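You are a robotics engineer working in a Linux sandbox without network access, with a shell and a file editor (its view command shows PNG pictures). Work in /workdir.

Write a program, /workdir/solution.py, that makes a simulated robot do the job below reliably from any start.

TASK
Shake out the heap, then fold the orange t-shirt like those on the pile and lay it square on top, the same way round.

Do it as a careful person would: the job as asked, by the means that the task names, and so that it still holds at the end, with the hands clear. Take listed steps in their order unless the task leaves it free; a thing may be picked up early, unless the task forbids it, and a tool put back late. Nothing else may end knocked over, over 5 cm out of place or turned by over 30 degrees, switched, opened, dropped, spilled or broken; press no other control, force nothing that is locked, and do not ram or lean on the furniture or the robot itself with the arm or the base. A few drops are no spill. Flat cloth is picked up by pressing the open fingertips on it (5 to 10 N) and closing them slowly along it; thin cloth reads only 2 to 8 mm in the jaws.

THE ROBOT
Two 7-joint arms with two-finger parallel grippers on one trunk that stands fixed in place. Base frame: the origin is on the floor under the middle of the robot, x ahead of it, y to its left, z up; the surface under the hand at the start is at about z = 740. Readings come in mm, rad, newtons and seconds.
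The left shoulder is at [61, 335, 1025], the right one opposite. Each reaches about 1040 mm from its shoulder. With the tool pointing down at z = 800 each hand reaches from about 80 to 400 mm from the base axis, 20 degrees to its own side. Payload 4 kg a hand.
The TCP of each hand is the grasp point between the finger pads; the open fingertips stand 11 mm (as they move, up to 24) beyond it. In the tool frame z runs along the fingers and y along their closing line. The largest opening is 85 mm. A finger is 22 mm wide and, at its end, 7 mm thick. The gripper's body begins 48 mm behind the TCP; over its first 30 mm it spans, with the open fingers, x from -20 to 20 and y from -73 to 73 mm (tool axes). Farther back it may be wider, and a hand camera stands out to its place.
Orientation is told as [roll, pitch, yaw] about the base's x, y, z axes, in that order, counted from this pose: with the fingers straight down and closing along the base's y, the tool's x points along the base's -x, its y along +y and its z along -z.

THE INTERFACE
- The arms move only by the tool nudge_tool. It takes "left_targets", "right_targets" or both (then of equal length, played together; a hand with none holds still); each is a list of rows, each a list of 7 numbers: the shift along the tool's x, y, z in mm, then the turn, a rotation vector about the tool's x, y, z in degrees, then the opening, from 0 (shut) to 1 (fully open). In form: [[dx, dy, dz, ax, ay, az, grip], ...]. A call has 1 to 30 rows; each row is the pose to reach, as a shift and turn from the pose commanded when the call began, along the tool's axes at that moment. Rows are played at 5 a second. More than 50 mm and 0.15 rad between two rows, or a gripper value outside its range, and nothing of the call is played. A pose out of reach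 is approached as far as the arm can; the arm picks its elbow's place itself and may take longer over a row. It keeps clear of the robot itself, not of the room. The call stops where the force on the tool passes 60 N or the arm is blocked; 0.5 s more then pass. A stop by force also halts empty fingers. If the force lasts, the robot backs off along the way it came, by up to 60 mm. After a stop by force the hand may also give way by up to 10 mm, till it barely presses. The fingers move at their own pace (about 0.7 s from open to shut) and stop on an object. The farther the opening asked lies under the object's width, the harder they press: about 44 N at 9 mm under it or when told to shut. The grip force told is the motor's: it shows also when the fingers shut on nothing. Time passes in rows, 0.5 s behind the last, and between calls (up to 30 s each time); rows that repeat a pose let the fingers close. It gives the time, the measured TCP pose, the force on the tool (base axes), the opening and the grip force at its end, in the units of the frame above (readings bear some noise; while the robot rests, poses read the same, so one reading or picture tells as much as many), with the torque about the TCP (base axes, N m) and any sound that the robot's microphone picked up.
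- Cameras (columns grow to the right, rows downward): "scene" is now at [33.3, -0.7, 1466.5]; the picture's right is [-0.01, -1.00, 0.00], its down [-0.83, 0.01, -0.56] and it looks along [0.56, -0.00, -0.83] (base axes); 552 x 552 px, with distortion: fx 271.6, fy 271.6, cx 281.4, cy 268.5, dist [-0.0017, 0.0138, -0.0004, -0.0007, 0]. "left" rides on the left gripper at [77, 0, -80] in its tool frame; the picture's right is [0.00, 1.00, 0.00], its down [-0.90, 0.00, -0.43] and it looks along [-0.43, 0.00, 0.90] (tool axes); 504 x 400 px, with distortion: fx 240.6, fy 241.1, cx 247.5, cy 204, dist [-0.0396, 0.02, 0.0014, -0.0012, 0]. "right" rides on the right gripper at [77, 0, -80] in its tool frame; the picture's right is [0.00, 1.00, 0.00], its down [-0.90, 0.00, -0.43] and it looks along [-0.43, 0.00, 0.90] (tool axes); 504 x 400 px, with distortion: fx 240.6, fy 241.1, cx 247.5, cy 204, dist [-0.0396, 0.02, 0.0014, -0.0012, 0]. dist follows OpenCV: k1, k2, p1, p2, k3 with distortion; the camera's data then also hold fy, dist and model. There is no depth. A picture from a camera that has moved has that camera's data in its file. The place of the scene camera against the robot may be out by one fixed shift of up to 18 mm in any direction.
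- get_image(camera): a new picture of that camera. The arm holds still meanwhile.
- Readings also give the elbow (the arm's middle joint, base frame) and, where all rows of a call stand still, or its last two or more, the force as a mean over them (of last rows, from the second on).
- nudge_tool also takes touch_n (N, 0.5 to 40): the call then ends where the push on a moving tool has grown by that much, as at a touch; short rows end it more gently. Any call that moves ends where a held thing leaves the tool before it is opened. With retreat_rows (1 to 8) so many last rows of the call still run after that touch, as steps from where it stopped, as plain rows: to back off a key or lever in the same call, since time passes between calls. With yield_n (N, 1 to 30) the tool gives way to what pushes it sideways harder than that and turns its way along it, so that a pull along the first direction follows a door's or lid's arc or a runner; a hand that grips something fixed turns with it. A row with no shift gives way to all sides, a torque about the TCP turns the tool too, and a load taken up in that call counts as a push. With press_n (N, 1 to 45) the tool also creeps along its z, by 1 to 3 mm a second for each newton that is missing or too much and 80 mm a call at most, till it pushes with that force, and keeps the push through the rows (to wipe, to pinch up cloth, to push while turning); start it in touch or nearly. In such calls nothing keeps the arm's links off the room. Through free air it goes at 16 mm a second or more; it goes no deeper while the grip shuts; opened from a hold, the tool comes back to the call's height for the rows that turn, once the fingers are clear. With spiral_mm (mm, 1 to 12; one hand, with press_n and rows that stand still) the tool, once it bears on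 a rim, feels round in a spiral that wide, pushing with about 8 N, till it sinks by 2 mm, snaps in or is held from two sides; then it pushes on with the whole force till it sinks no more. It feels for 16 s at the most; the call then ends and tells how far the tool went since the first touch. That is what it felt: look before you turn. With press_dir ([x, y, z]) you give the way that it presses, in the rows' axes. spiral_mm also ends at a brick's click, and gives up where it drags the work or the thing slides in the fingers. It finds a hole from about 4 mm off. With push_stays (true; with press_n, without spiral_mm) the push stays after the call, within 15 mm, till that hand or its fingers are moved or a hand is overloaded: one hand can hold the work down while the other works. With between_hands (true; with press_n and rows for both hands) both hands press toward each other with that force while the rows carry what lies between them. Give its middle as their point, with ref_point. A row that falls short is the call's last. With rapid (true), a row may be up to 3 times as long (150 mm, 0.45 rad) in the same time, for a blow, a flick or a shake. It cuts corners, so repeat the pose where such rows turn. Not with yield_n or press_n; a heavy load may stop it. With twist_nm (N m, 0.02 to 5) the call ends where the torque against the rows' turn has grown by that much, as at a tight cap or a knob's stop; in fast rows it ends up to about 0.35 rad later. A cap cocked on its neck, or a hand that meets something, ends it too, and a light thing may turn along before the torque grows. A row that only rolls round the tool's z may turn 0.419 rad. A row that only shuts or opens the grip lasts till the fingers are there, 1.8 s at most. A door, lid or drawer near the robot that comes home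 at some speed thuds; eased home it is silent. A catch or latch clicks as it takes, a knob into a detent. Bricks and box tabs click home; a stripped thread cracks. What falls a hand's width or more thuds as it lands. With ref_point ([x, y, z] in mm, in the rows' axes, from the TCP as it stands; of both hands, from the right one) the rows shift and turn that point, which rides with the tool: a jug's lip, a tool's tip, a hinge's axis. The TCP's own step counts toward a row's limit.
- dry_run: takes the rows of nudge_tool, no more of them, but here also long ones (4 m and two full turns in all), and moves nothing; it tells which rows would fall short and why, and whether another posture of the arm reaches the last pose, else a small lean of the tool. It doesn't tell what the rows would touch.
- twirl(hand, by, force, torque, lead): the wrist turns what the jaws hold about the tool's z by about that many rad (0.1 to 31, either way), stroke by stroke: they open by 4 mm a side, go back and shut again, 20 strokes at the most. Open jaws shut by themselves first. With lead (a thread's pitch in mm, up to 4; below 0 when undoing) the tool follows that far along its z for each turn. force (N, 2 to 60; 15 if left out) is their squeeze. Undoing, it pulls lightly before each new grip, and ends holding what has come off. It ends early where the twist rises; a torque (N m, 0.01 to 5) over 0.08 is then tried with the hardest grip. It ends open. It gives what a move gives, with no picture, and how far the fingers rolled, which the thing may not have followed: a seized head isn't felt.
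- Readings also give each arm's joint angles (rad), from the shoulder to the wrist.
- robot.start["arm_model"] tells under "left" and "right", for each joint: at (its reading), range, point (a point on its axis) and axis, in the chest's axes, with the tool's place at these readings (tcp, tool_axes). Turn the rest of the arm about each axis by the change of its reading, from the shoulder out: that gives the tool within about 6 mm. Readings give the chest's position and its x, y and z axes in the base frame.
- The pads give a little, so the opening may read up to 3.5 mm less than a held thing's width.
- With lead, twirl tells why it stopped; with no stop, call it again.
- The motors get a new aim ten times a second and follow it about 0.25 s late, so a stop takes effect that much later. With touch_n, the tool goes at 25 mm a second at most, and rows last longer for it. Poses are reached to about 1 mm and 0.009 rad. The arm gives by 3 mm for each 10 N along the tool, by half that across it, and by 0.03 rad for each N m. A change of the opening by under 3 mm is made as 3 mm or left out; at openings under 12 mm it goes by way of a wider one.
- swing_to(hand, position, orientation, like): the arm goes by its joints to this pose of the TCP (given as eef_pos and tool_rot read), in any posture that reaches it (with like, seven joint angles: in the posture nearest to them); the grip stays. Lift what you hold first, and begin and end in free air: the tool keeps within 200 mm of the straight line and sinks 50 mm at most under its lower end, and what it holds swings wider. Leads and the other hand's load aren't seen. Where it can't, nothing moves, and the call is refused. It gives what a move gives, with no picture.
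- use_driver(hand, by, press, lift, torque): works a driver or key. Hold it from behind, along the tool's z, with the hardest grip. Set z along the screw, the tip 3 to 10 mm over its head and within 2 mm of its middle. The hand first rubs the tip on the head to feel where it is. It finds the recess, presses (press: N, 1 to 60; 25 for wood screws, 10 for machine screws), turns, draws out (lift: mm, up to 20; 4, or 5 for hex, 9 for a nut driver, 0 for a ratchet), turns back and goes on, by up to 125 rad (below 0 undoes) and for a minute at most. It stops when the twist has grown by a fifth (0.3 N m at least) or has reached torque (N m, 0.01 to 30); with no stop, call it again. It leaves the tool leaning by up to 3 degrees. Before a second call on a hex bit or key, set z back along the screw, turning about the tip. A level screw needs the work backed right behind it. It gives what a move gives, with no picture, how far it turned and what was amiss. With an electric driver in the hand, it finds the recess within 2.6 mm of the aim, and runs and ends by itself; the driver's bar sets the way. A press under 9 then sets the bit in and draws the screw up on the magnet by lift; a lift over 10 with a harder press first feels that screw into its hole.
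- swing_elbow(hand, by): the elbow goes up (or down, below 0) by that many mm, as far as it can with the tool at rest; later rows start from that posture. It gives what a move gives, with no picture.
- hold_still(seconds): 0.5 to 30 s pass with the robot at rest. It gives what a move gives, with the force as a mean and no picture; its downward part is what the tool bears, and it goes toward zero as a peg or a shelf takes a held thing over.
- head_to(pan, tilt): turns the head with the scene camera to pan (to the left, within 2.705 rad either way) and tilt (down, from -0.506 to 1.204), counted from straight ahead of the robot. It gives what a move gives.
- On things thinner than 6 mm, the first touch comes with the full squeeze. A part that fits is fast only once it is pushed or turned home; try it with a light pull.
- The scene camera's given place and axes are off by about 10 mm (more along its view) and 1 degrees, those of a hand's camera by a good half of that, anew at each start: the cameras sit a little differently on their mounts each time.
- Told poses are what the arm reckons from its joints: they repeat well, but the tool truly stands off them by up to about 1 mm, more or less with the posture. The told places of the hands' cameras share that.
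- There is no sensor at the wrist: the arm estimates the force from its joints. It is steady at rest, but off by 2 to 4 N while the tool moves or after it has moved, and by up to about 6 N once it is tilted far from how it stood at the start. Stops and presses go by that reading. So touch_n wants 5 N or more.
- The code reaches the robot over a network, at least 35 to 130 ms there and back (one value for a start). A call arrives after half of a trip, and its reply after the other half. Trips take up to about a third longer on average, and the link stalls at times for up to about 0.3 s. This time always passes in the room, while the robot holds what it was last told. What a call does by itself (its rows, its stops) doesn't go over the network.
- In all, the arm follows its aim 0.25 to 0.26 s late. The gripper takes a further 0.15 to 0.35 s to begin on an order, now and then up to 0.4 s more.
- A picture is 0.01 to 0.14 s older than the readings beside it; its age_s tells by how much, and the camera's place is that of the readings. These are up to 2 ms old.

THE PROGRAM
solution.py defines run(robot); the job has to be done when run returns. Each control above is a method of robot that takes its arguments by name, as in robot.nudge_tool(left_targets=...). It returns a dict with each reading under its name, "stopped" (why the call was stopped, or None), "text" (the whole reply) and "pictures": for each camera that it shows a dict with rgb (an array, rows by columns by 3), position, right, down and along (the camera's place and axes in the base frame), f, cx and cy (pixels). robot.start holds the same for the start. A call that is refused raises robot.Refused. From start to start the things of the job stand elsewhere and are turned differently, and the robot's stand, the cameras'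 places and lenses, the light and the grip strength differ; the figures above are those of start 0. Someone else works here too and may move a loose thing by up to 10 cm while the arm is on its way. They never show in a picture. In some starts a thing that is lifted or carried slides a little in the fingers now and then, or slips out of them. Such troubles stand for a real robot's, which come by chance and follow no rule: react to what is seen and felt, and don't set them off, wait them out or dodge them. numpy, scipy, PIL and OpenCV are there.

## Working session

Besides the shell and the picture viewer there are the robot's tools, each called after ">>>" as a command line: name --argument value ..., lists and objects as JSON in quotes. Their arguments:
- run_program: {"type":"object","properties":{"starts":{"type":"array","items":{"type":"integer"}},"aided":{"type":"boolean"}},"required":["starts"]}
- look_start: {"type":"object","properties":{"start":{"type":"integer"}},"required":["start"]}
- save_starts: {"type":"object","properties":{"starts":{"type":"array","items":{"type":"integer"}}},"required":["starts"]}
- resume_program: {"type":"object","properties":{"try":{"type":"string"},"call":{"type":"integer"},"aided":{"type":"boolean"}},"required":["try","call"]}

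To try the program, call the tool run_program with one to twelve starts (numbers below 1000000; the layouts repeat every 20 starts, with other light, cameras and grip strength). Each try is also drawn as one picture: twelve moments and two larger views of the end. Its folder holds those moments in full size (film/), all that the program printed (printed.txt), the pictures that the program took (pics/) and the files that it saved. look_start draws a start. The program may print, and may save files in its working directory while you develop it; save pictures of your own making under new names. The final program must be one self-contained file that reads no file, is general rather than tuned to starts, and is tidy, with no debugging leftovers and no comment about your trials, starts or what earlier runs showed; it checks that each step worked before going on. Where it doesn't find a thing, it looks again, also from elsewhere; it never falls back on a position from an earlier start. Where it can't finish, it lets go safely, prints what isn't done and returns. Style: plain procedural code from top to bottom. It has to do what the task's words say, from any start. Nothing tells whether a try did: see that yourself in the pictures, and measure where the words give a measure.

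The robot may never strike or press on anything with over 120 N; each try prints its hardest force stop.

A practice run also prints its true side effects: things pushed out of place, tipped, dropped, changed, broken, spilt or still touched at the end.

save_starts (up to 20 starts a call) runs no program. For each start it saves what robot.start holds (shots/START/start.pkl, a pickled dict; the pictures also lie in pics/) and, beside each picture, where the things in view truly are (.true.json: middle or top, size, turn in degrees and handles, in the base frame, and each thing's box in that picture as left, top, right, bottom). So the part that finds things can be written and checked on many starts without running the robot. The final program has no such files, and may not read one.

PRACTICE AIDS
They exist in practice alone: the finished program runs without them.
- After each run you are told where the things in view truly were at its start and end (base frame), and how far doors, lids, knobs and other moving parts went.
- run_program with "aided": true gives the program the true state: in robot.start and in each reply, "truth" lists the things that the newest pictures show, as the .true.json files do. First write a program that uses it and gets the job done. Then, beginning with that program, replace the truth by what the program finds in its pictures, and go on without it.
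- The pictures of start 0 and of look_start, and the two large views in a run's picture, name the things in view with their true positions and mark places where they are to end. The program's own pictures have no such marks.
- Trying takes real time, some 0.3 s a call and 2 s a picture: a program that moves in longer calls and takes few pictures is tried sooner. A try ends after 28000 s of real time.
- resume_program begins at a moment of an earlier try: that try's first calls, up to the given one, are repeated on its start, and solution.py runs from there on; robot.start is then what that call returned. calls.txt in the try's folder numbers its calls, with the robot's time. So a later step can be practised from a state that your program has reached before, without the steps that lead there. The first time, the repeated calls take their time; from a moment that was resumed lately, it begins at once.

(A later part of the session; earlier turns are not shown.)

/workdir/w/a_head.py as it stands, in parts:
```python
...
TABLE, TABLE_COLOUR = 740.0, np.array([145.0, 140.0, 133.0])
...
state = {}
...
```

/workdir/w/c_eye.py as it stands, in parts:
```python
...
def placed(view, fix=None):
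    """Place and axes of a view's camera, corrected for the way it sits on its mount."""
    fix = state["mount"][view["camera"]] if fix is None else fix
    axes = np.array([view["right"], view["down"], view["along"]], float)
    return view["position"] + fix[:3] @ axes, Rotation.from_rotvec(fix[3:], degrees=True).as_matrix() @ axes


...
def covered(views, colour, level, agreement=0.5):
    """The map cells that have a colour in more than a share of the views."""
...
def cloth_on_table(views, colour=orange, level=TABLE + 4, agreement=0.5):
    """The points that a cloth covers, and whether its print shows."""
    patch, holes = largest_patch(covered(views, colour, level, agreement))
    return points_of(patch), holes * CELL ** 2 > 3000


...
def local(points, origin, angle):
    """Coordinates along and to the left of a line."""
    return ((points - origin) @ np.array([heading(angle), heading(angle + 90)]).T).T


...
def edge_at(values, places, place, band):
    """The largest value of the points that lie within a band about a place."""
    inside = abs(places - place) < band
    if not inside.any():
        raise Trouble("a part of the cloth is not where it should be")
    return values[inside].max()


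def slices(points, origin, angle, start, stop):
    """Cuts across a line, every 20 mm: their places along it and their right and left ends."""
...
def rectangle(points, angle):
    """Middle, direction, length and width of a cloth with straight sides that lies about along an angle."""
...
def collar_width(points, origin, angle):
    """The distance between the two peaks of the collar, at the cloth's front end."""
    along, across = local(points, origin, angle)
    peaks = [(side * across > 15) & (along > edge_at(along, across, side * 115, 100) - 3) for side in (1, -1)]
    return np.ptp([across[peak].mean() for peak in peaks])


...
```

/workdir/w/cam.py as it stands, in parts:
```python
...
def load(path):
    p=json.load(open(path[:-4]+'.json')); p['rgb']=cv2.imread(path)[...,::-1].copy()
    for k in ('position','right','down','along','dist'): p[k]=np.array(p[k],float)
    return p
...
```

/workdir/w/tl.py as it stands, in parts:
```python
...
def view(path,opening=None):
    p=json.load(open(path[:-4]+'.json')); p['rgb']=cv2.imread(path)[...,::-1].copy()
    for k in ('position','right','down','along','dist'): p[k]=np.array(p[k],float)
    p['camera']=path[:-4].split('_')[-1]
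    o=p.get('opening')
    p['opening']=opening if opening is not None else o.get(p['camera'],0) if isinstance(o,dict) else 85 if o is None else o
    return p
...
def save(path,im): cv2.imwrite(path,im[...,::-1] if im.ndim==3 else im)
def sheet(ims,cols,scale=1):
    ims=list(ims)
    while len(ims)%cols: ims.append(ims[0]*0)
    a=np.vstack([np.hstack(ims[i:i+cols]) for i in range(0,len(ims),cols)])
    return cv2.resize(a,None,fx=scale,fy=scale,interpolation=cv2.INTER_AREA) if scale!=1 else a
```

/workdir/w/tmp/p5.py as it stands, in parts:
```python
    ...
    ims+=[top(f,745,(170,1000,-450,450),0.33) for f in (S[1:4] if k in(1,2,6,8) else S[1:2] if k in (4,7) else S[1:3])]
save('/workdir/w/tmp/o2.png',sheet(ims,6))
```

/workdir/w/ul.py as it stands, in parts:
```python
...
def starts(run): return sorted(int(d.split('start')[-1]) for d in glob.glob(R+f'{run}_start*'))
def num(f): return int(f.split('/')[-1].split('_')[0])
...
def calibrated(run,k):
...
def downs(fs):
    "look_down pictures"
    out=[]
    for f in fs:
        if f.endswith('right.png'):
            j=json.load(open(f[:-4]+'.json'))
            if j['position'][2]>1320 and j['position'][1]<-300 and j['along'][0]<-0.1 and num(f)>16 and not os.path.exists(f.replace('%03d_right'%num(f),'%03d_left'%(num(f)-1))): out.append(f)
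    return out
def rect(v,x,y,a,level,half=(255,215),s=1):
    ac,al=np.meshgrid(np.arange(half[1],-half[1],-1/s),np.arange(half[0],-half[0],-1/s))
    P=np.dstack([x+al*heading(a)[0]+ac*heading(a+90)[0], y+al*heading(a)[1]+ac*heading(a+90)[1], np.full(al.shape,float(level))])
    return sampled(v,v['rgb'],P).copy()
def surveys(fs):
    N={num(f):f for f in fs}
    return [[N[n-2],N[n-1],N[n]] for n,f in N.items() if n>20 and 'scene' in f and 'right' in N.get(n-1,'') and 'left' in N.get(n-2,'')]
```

View /workdir/w/tmp/o1.png

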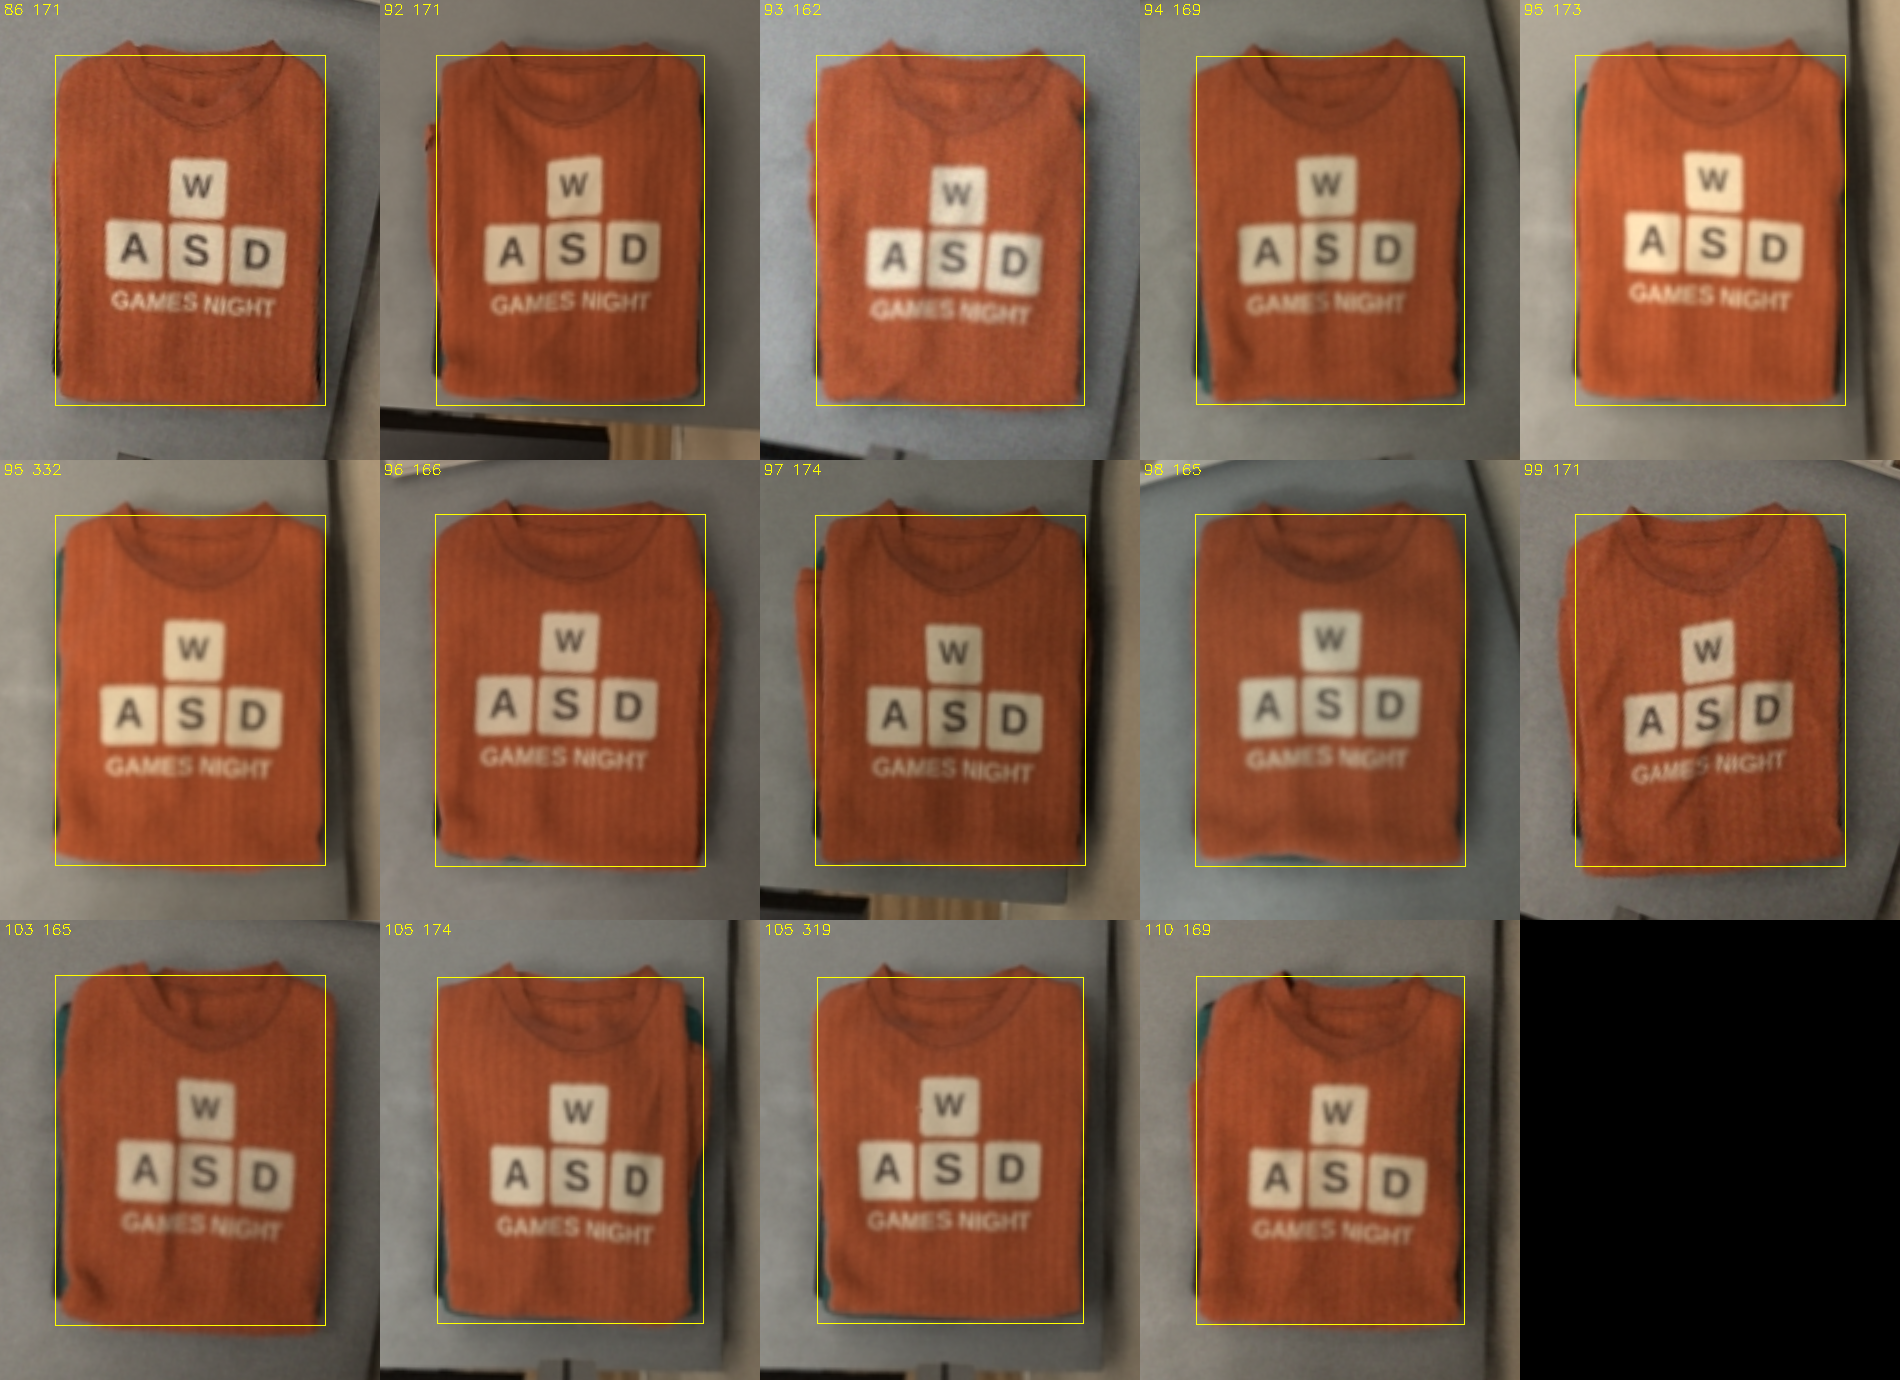

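```bash
cd /workdir/w; cat > tmp/u7.py <<'E'
# strip before and packet after the cross fold
import sys; sys.path.insert(0,'/workdir/w')
from ul import *
run=sys.argv[1]; ims=[]; ims2=[]
for k in [int(k) for k in sys.argv[2:]] or starts(run):
    fs=calibrated(run,k); S=surveys(fs); prev=None
    for s in S:
        vs=[view(f,0) for f in s]
        try:
            pts=cloth_on_table(vs,level=TABLE+8,agreement=0.9)[0]; m,a,l,w=rectangle(pts,0)
        except Exception as e: continue
        if 320<l<390 and 240<w<310 and prev:
            pv,pp,(pm,pa,pl,pw)=prev
            al,ac=local(pp,pm,pa); p,r,lf=slices(pp,pm,pa,al.min()+30,al.max()-5)
            print(k,num(s[0]),'strip L %.0f'%pl,'a %.1f'%pa,'| packet %.0f %.0f a %.1f'%(l,w,a)); print('   L',lf[::2].round()); print('   R',r[::2].round())
            al,ac=local(pts,m,a); p,r,lf=slices(pts,m,a,al.min()+10,al.max()-5)
            print('   l',lf.round()); print('   r',r.round())
            ia=rect(pv[0],*pm,pa,748,(340,165)); ib=rect(pv[1],*pm,pa,748,(340,165)); im=np.hstack([ia[:,:165],ib[:,165:]]); cv2.putText(im,f'{k}',(3,14),0,0.5,(255,255,0),1); ims2.append(cv2.resize(im,None,fx=.8,fy=.8))
            ia=rect(vs[0],*m,a,756,(200,170)); ib=rect(vs[1],*m,a,756,(200,170)); im=np.hstack([ia[:,:170],ib[:,170:]]); cv2.putText(im,f'{k}',(3,14),0,0.5,(255,255,0),1); ims.append(im)
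        prev=(vs,pts,(m,a,l,w))
save('tmp/o1.png',sheet(ims,5)); save('tmp/o2.png',sheet(ims2,7))
E
python3 tmp/u7.py 017
```

```text
92 154 strip L 681 a 2.5 | packet 358 272 a 1.3
   L [125. 144. 142. 140. 136. 135. 129. 129. 129. 128. 128. 126. 126. 121. 117. 115. 115.]
   R [-139. -139. -139. -136. -138. -136. -135. -133. -133. -132. -129. -126. -122. -120. -113. -105.  -99.]
   l [ 89. 134. 142. 141. 143. 141. 140. 138. 135. 135. 134. 136. 133. 133. 134. 136. 135. 135.]
   r [-101. -142. -144. -143. -141. -140. -138. -139. -135. -137. -136. -136. -133. -133. -132. -132. -131. -129.]
93 146 strip L 690 a -0.4 | packet 354 278 a -1.6
   L [131. 144. 144. 140. 137. 135. 131. 129. 132. 130. 130. 128. 125. 127. 123. 122. 120.]
   R [-137. -140. -140. -140. -140. -135. -133. -133. -132. -130. -130. -128. -127. -125. -121. -120. -116.]
   l [ 92. 139. 141. 142. 142. 141. 141. 140. 139. 139. 138. 138. 135. 133. 136. 136. 133.]
   r [ -98. -140. -143. -143. -142. -141. -141. -140. -140. -139. -137. -138. -135. -135. -134. -132. -131.]
94 153 strip L 687 a -3.3 | packet 354 268 a -3.3
   L [131. 141. 139. 136. 134. 128. 128. 131. 131. 129. 129. 128. 126. 122. 120. 115. 107.]
   R [-138. -140. -139. -137. -133. -133. -130. -130. -130. -129. -127. -125. -125. -122. -120. -120. -117.]
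   l [ 92. 131. 138. 139. 140. 140. 137. 136. 135. 134. 131. 130. 131. 131. 132. 133. 132.]
   r [ -97. -138. -141. -140. -138. -139. -138. -137. -134. -133. -133. -132. -131. -130. -131. -130. -128.]
95 157 strip L 687 a 0.5 | packet 362 271 a -2.1
   L [143. 147. 143. 140. 136. 131. 127. 127. 126. 124. 126. 125. 127. 128. 128. 128. 123.]
   R [-127. -137. -135. -136. -134. -137. -133. -135. -134. -132. -130. -127. -125. -122. -120. -114. -111.]
   l [ 94. 136. 139. 142. 140. 139. 140. 137. 135. 136. 135. 135. 134. 131. 132. 134. 135. 130.]
   r [ -85. -116. -145. -143. -140. -139. -139. -138. -135. -136. -135. -135. -132. -131. -133. -132. -129. -129.]
95 175 strip L 362 a -2.1 | packet 365 274 a -7.5
   L [136. 142. 139. 137. 136. 135. 131. 134. 130.]
   R [-116. -143. -139. -138. -136. -135. -131. -132. -129.]
   l [117. 124. 128. 133. 136. 136. 137. 139. 142. 141. 137. 138. 136. 127. 132. 145. 148. 113.]
   r [ -91. -135. -133. -134. -137. -136. -138. -137. -139. -138. -138. -139. -136. -134. -127. -123. -118.  -87.]
95 317 strip L 696 a -2.5 | packet 358 276 a -2.4
   L [138. 142. 143. 139. 137. 134. 134. 134. 134. 131. 131. 129. 126. 124. 122. 115.  91.]
   R [-120. -143. -139. -140. -138. -138. -134. -133. -131. -131. -132. -128. -128. -124. -121. -115. -111.]
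   l [ 91. 138. 140. 141. 144. 141. 142. 138. 138. 136. 135. 136. 135. 136. 137. 137. 138. 135.]
   r [ -88. -121. -140. -143. -140. -140. -141. -140. -139. -138. -137. -136. -138. -133. -134. -133. -132. -131.]
96 150 strip L 685 a -2.6 | packet 361 274 a -4.3
   L [121. 141. 143. 139. 136. 130. 130. 130. 129. 129. 127. 129. 127. 127. 123. 121. 110.]
   R [-137. -138. -140. -140. -134. -134. -132. -132. -131. -131. -129. -127. -125. -126. -124. -118. -116.]
   l [ 85. 133. 138. 140. 141. 141. 140. 139. 137. 138. 138. 134. 135. 133. 134. 136. 133. 130.]
   r [ -96. -138. -139. -140. -142. -141. -141. -140. -136. -135. -137. -138. -134. -133. -135. -132. -130. -128.]
97 158 strip L 693 a 0.4 | packet 353 274 a -0.5
   L [131. 141. 144. 134. 132. 130. 127. 129. 131. 131. 128. 130. 132. 132. 129. 127. 127.]
   R [-125. -135. -136. -134. -134. -134. -133. -133. -135. -133. -134. -132. -130. -126. -125. -121. -121.]
   l [ 88. 128. 137. 137. 139. 141. 137. 135. 134. 136. 138. 138. 136. 134. 135. 135. 137.]
   r [ -86. -124. -139. -137. -139. -137. -139. -135. -136. -136. -136. -138. -138. -134. -134. -133. -133.]
97 177 strip L 353 a -0.5 | packet 369 305 a 3.5
   L [128. 137. 141. 135. 136. 138. 134. 135.]
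   R [-124. -137. -137. -135. -136. -138. -134. -133.]
   l [121. 128. 132. 135. 140. 147. 152. 156. 157. 156. 161. 161. 160. 153. 146. 114. 121. 116.]
   r [-126. -143. -146. -145. -147. -150. -149. -151. -152. -149. -152. -151. -153. -154. -145. -140. -133.  -94.]
98 149 strip L 681 a -4.9 | packet 360 274 a -5.9
   L [120. 145. 141. 140. 136. 131. 130. 130. 130. 129. 128. 126. 127. 125. 124. 121.  92.]
   R [-138. -140. -140. -139. -135. -136. -133. -133. -131. -130. -127. -128. -126. -123. -121. -122. -117.]
   l [ 84. 122. 144. 142. 140. 141. 140. 138. 138. 137. 136. 133. 131. 131. 133. 133. 135.  92.]
   r [ -99. -135. -144. -142. -141. -142. -140. -140. -137. -135. -133. -135. -131. -131. -133. -131. -127. -125.]
99 155 strip L 685 a 1.4 | packet 363 277 a 2.7
   L [134. 139. 140. 139. 136. 135. 132. 133. 132. 131. 128. 127. 126. 125. 124. 123. 116.]
   R [-120. -143. -142. -137. -134. -135. -134. -133. -130. -129. -130. -129. -126. -125. -124. -121. -118.]
   l [ 85. 118. 141. 140. 139. 140. 139. 141. 140. 138. 138. 139. 140. 133. 132. 131. 130. 129.]
   r [ -92. -118. -133. -142. -143. -142. -137. -136. -137. -138. -137. -138. -137. -136. -137. -136. -136. -125.]
103 149 strip L 693 a -1.1 | packet 360 276 a -2.1
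   L [141. 144. 145. 141. 138. 135. 134. 133. 129. 126. 125. 126. 127. 125. 120. 121. 122.]
   R [-131. -142. -138. -135. -138. -135. -134. -138. -137. -136. -133. -130. -126. -121. -114. -109. -104.]
   l [ 93. 137. 138. 141. 143. 142. 141. 142. 138. 137. 136. 134. 133. 136. 137. 137. 134. 133.]
   r [ -92. -129. -144. -146. -143. -140. -139. -137. -138. -139. -135. -138. -135. -134. -137. -137. -136. -134.]
105 158 strip L 684 a 1.7 | packet 356 261 a -0.2
   L [135. 138. 137. 131. 130. 127. 126. 124. 125. 124. 125. 124. 124. 125. 122. 119. 112.]
   R [-133. -129. -132. -131. -132. -129. -131. -128. -129. -128. -126. -127. -124. -121. -116. -114. -111.]
   l [ 92. 132. 132. 134. 136. 132. 132. 132. 128. 130. 128. 128. 130. 130. 130. 131. 131.  97.]
   r [ -96. -130. -136. -132. -132. -134. -132. -132. -130. -132. -130. -130. -130. -130. -128. -125. -123. -123.]
105 176 strip L 356 a -0.2 | packet 362 275 a 0.7
   L [132. 134. 132. 132. 130. 128. 130. 131.  97.]
   R [-130. -132. -134. -132. -132. -130. -130. -125. -123.]
   l [112. 122. 126. 125. 125. 131. 137. 142. 142. 144. 142. 138. 129. 133. 137. 137. 140. 116.]
   r [-124. -134. -134. -135. -133. -129. -129. -132. -134. -138. -140. -143. -147. -141. -127. -121. -118.  -88.]
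105 304 strip L 682 a -2.0 | packet 356 269 a -2.1
   L [128. 143. 139. 134. 131. 130. 130. 131. 131. 130. 129. 127. 124. 124. 119. 116. 114.]
   R [-140. -141. -140. -134. -135. -130. -130. -129. -128. -128. -127. -128. -124. -123. -121. -120. -115.]
   l [ 79. 128. 143. 141. 140. 139. 138. 136. 135. 134. 132. 133. 130. 131. 131. 134. 135.  91.]
   r [ -95. -140. -144. -141. -142. -139. -137. -134. -135. -135. -132. -131. -132. -132. -131. -130. -129. -129.]
110 153 strip L 688 a -0.1 | packet 350 273 a -1.2
   L [136. 138. 140. 136. 134. 133. 129. 133. 133. 131. 131. 129. 129. 123. 121. 117. 115.]
   R [-136. -140. -136. -138. -134. -134. -133. -133. -131. -131. -129. -129. -127. -123. -121. -117. -113.]
   l [ 90. 135. 139. 138. 140. 139. 139. 137. 138. 136. 136. 135. 135. 134. 134. 135. 133.]
   r [ -94. -133. -141. -140. -138. -138. -137. -139. -136. -136. -136. -137. -137. -134. -132. -130. -127.]
```

View /workdir/w/tmp/o1.png

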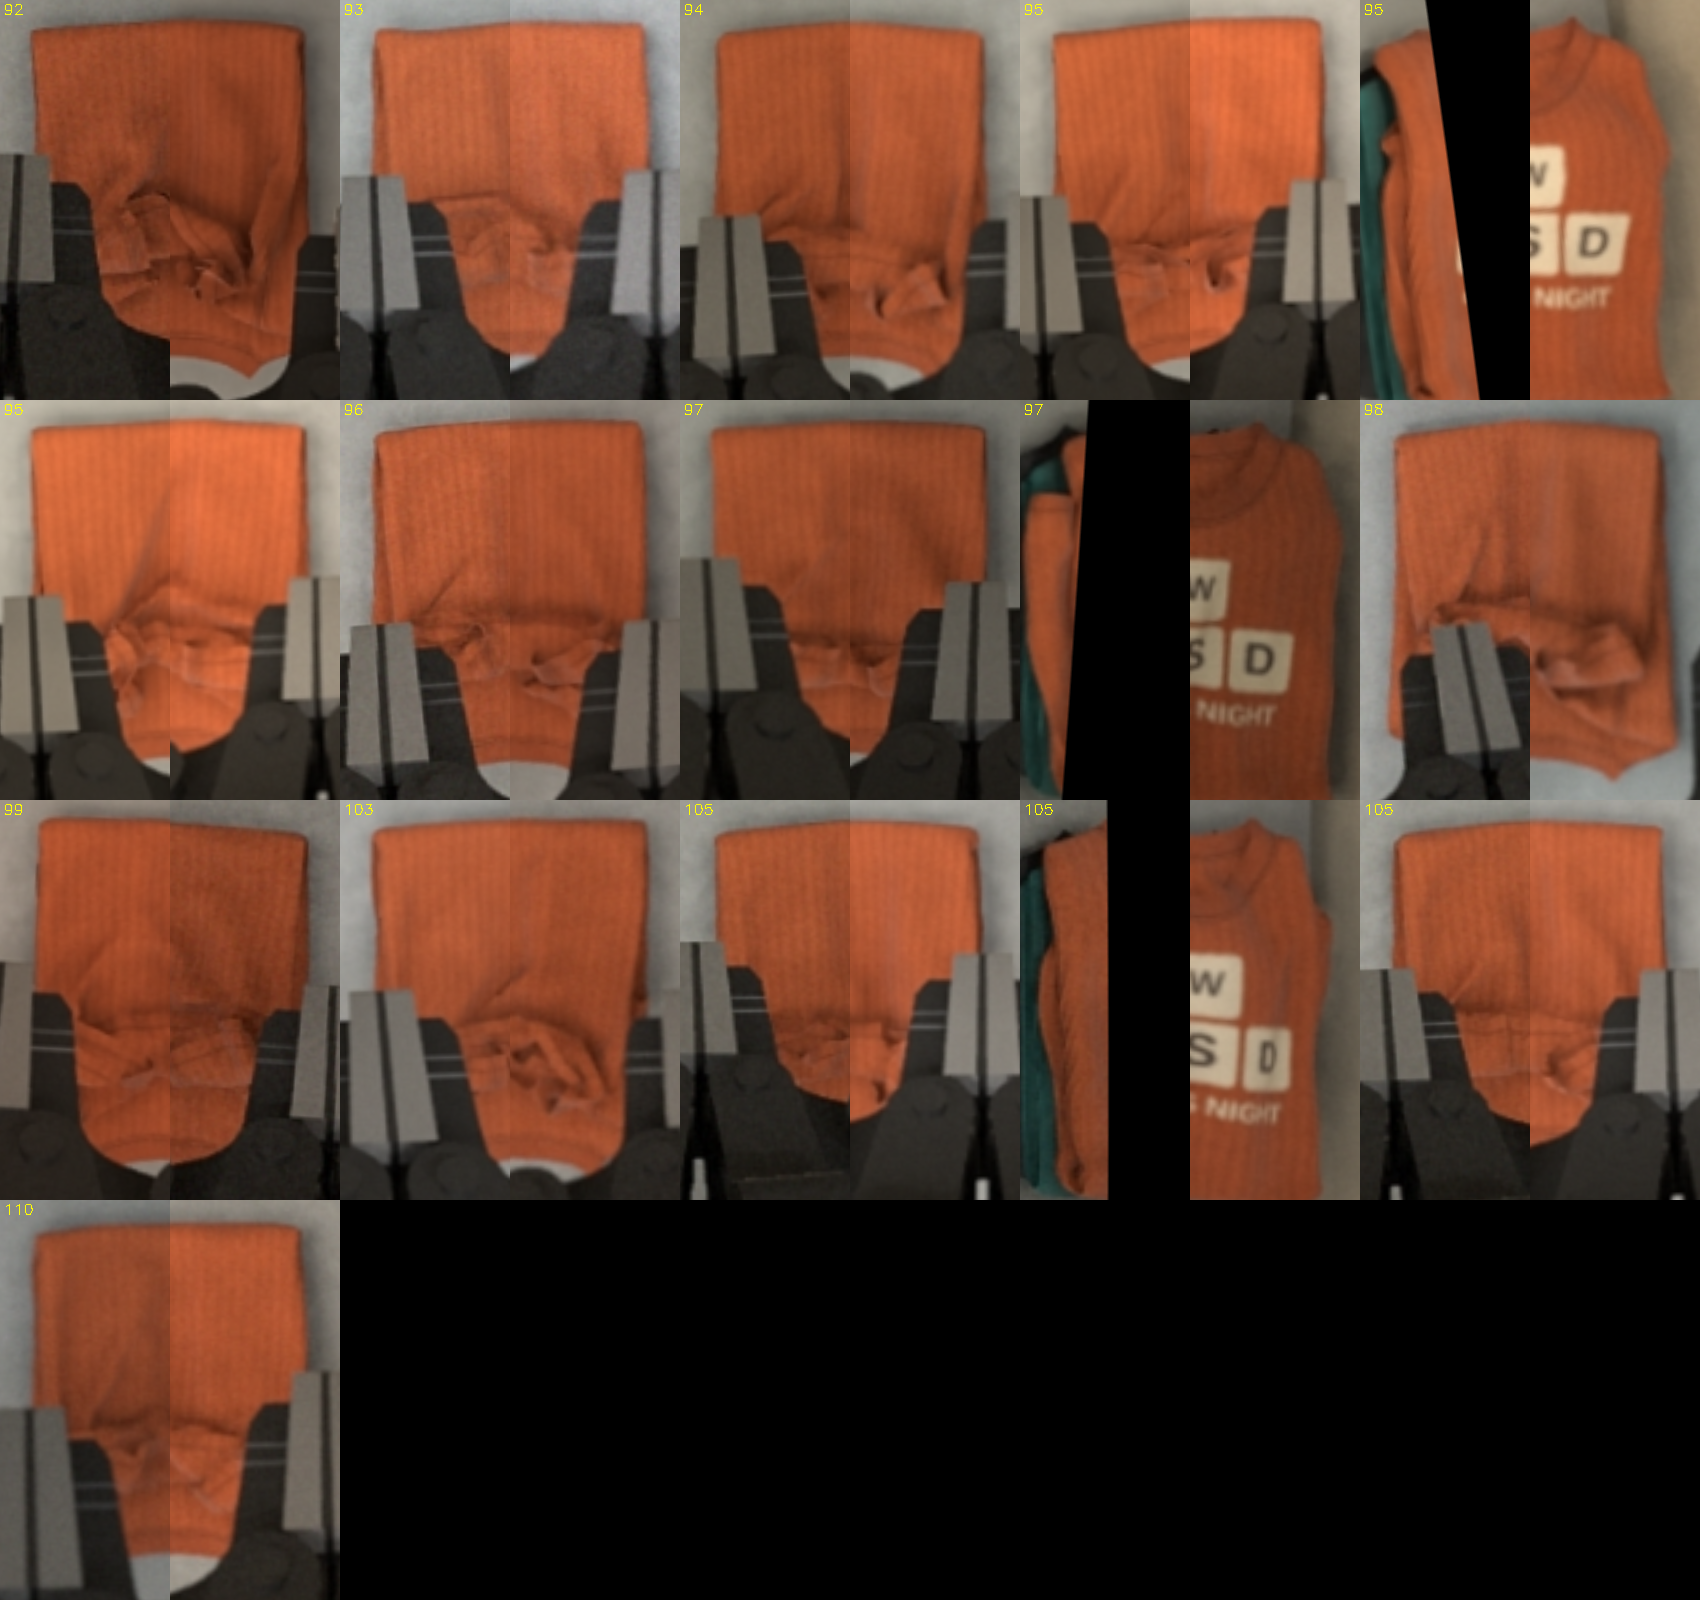

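View /workdir/w/tmp/o2.png

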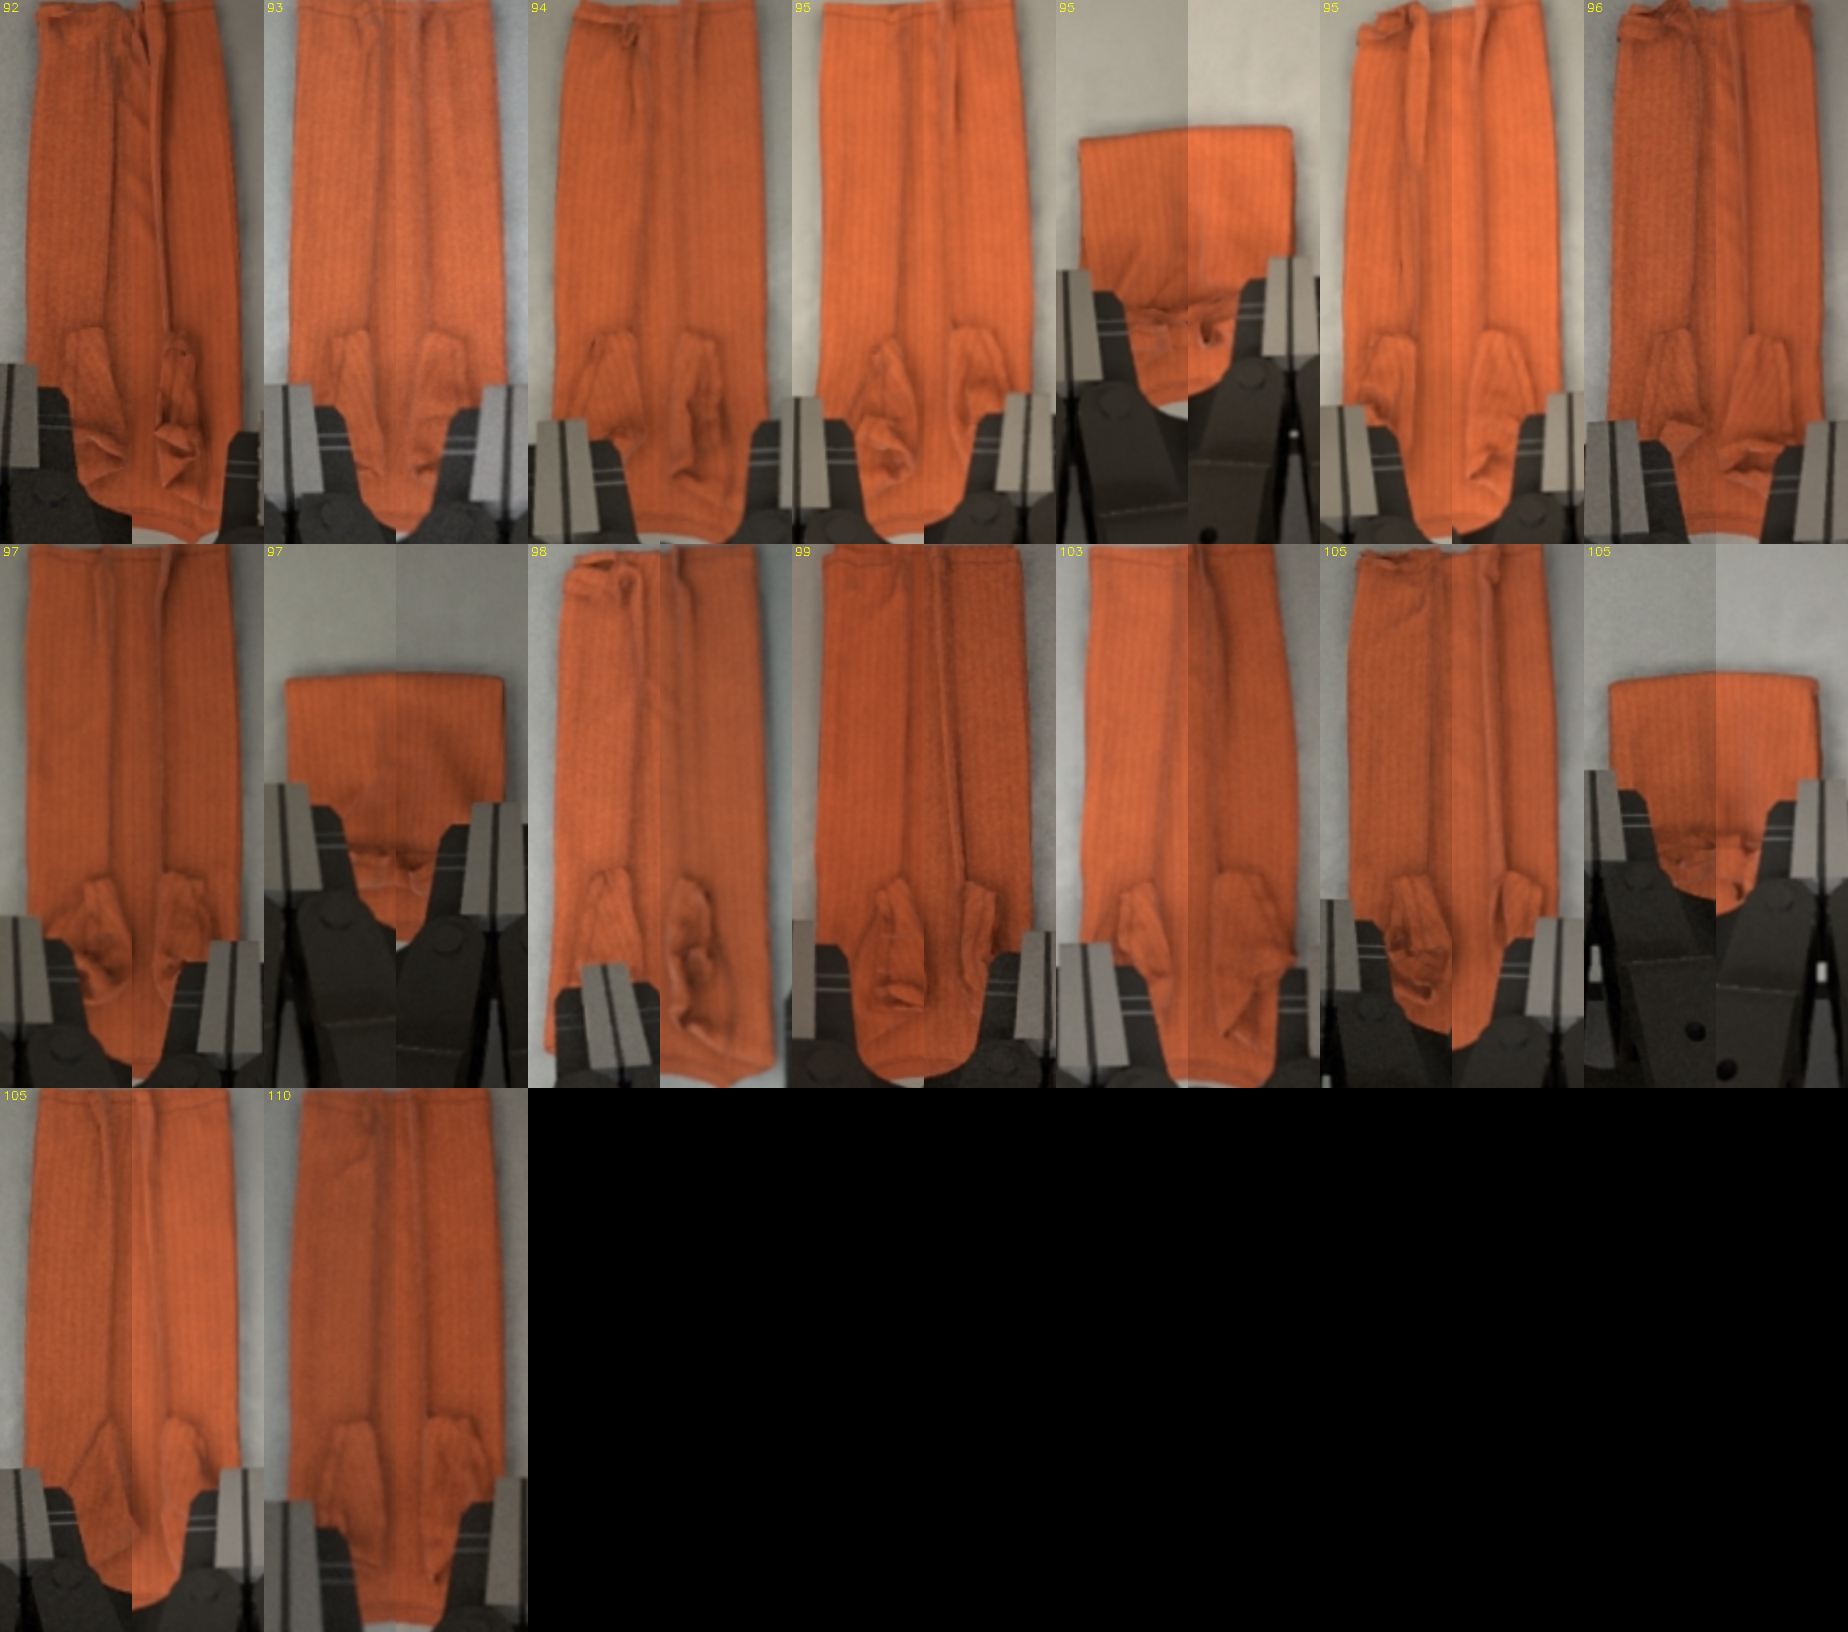

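```bash
cd /workdir/w; cat > tmp/u8.py <<'E'
import sys; sys.path.insert(0,'/workdir/w')
from ul import *
out=[]
for run in sys.argv[1:]:
  for k in starts(run):
    try: fs=calibrated(run,k)
    except Exception as e: print(k,'x'); continue
    D=downs(fs); state['pile top']=779; lastteal=None
    for f in D:
        v=view(f,0)
        if covered([v],teal,779).sum()*4>60000:
            state['pile']=rectangle(cloth_on_table([v],teal,779)[0],0); lastteal=f; continue
        if not lastteal: continue
        lastteal=None
        m,a,l,w=state['pile']
        pts,_=cloth_on_table([v],level=799)
        out.append((k,num(f),state['pile'],pts,rect(v,*m,a,799,(200,170))))
pickle.dump(out,open('tmp/placed.pkl','wb'))
E
python3 tmp/u8.py 015 017; cat > tmp/u9.py <<'E'
import sys; sys.path.insert(0,'/workdir/w')
from ul import *
P=pickle.load(open('tmp/placed.pkl','rb')); ims=[]
for k,n,(m,a,l,w),pts,im in P:
    m2,a2,l2,w2=rectangle(pts,a)
    al,ac=local(pts,m2,a2); res=[]
    s=np.arange(al.min()+30,al.max()-44,6)
    for side in (1,-1):
        e=np.array([edge_at(side*ac,al,p,3) for p in s])
        res.append((e-np.linspace(e[:5].mean(),e[-2:].mean(),len(e))).max())
    _,r,lf=slices(pts,m2,a2,al.min()+30,al.max()-45)
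    t='%d b %.0f %.0f p %.0f %.0f'%(k,*res,ac.max()-np.median(lf),np.median(r)-ac.min())
    print(t,'cw %.0f'%collar_width(pts,m2,a2)); im=im.copy(); cv2.putText(im,t,(3,14),0,0.55,(255,255,0),1); ims.append(cv2.resize(im,None,fx=.78,fy=.78,interpolation=cv2.INTER_AREA))
save('tmp/o1.png',sheet(ims,7))
E
python3 tmp/u9.py
```

```text
80 b 15 8 p 10 7 cw 140
81 b 9 10 p 3 9 cw 146
82 b 13 8 p 9 8 cw 142
83 b 25 7 p 8 5 cw 131
83 b 8 6 p 8 3 cw 140
84 b 4 9 p 4 5 cw 142
85 b 36 12 p 30 16 cw 146
85 b 5 4 p 7 5 cw 140
87 b 8 10 p 3 6 cw 140
88 b 3 4 p 1 2 cw 140
89 b 3 16 p 6 12 cw 130
90 b 11 3 p 7 14 cw 98
90 b 5 7 p 4 5 cw 143
91 b 5 14 p 2 6 cw 142
86 b 6 3 p 6 5 cw 143
92 b 17 5 p 8 3 cw 131
93 b 10 4 p 7 6 cw 146
94 b 7 8 p 6 7 cw 141
95 b 9 6 p 4 4 cw 130
95 b 3 3 p 2 3 cw 137
96 b 4 20 p 5 8 cw 138
97 b 29 11 p 9 7 cw 139
98 b 5 9 p 3 4 cw 135
99 b 16 8 p 10 5 cw 136
103 b 12 6 p 8 3 cw 134
105 b 6 26 p 7 19 cw 140
105 b 5 6 p 6 5 cw 136
110 b 18 2 p 8 4 cw 135
```

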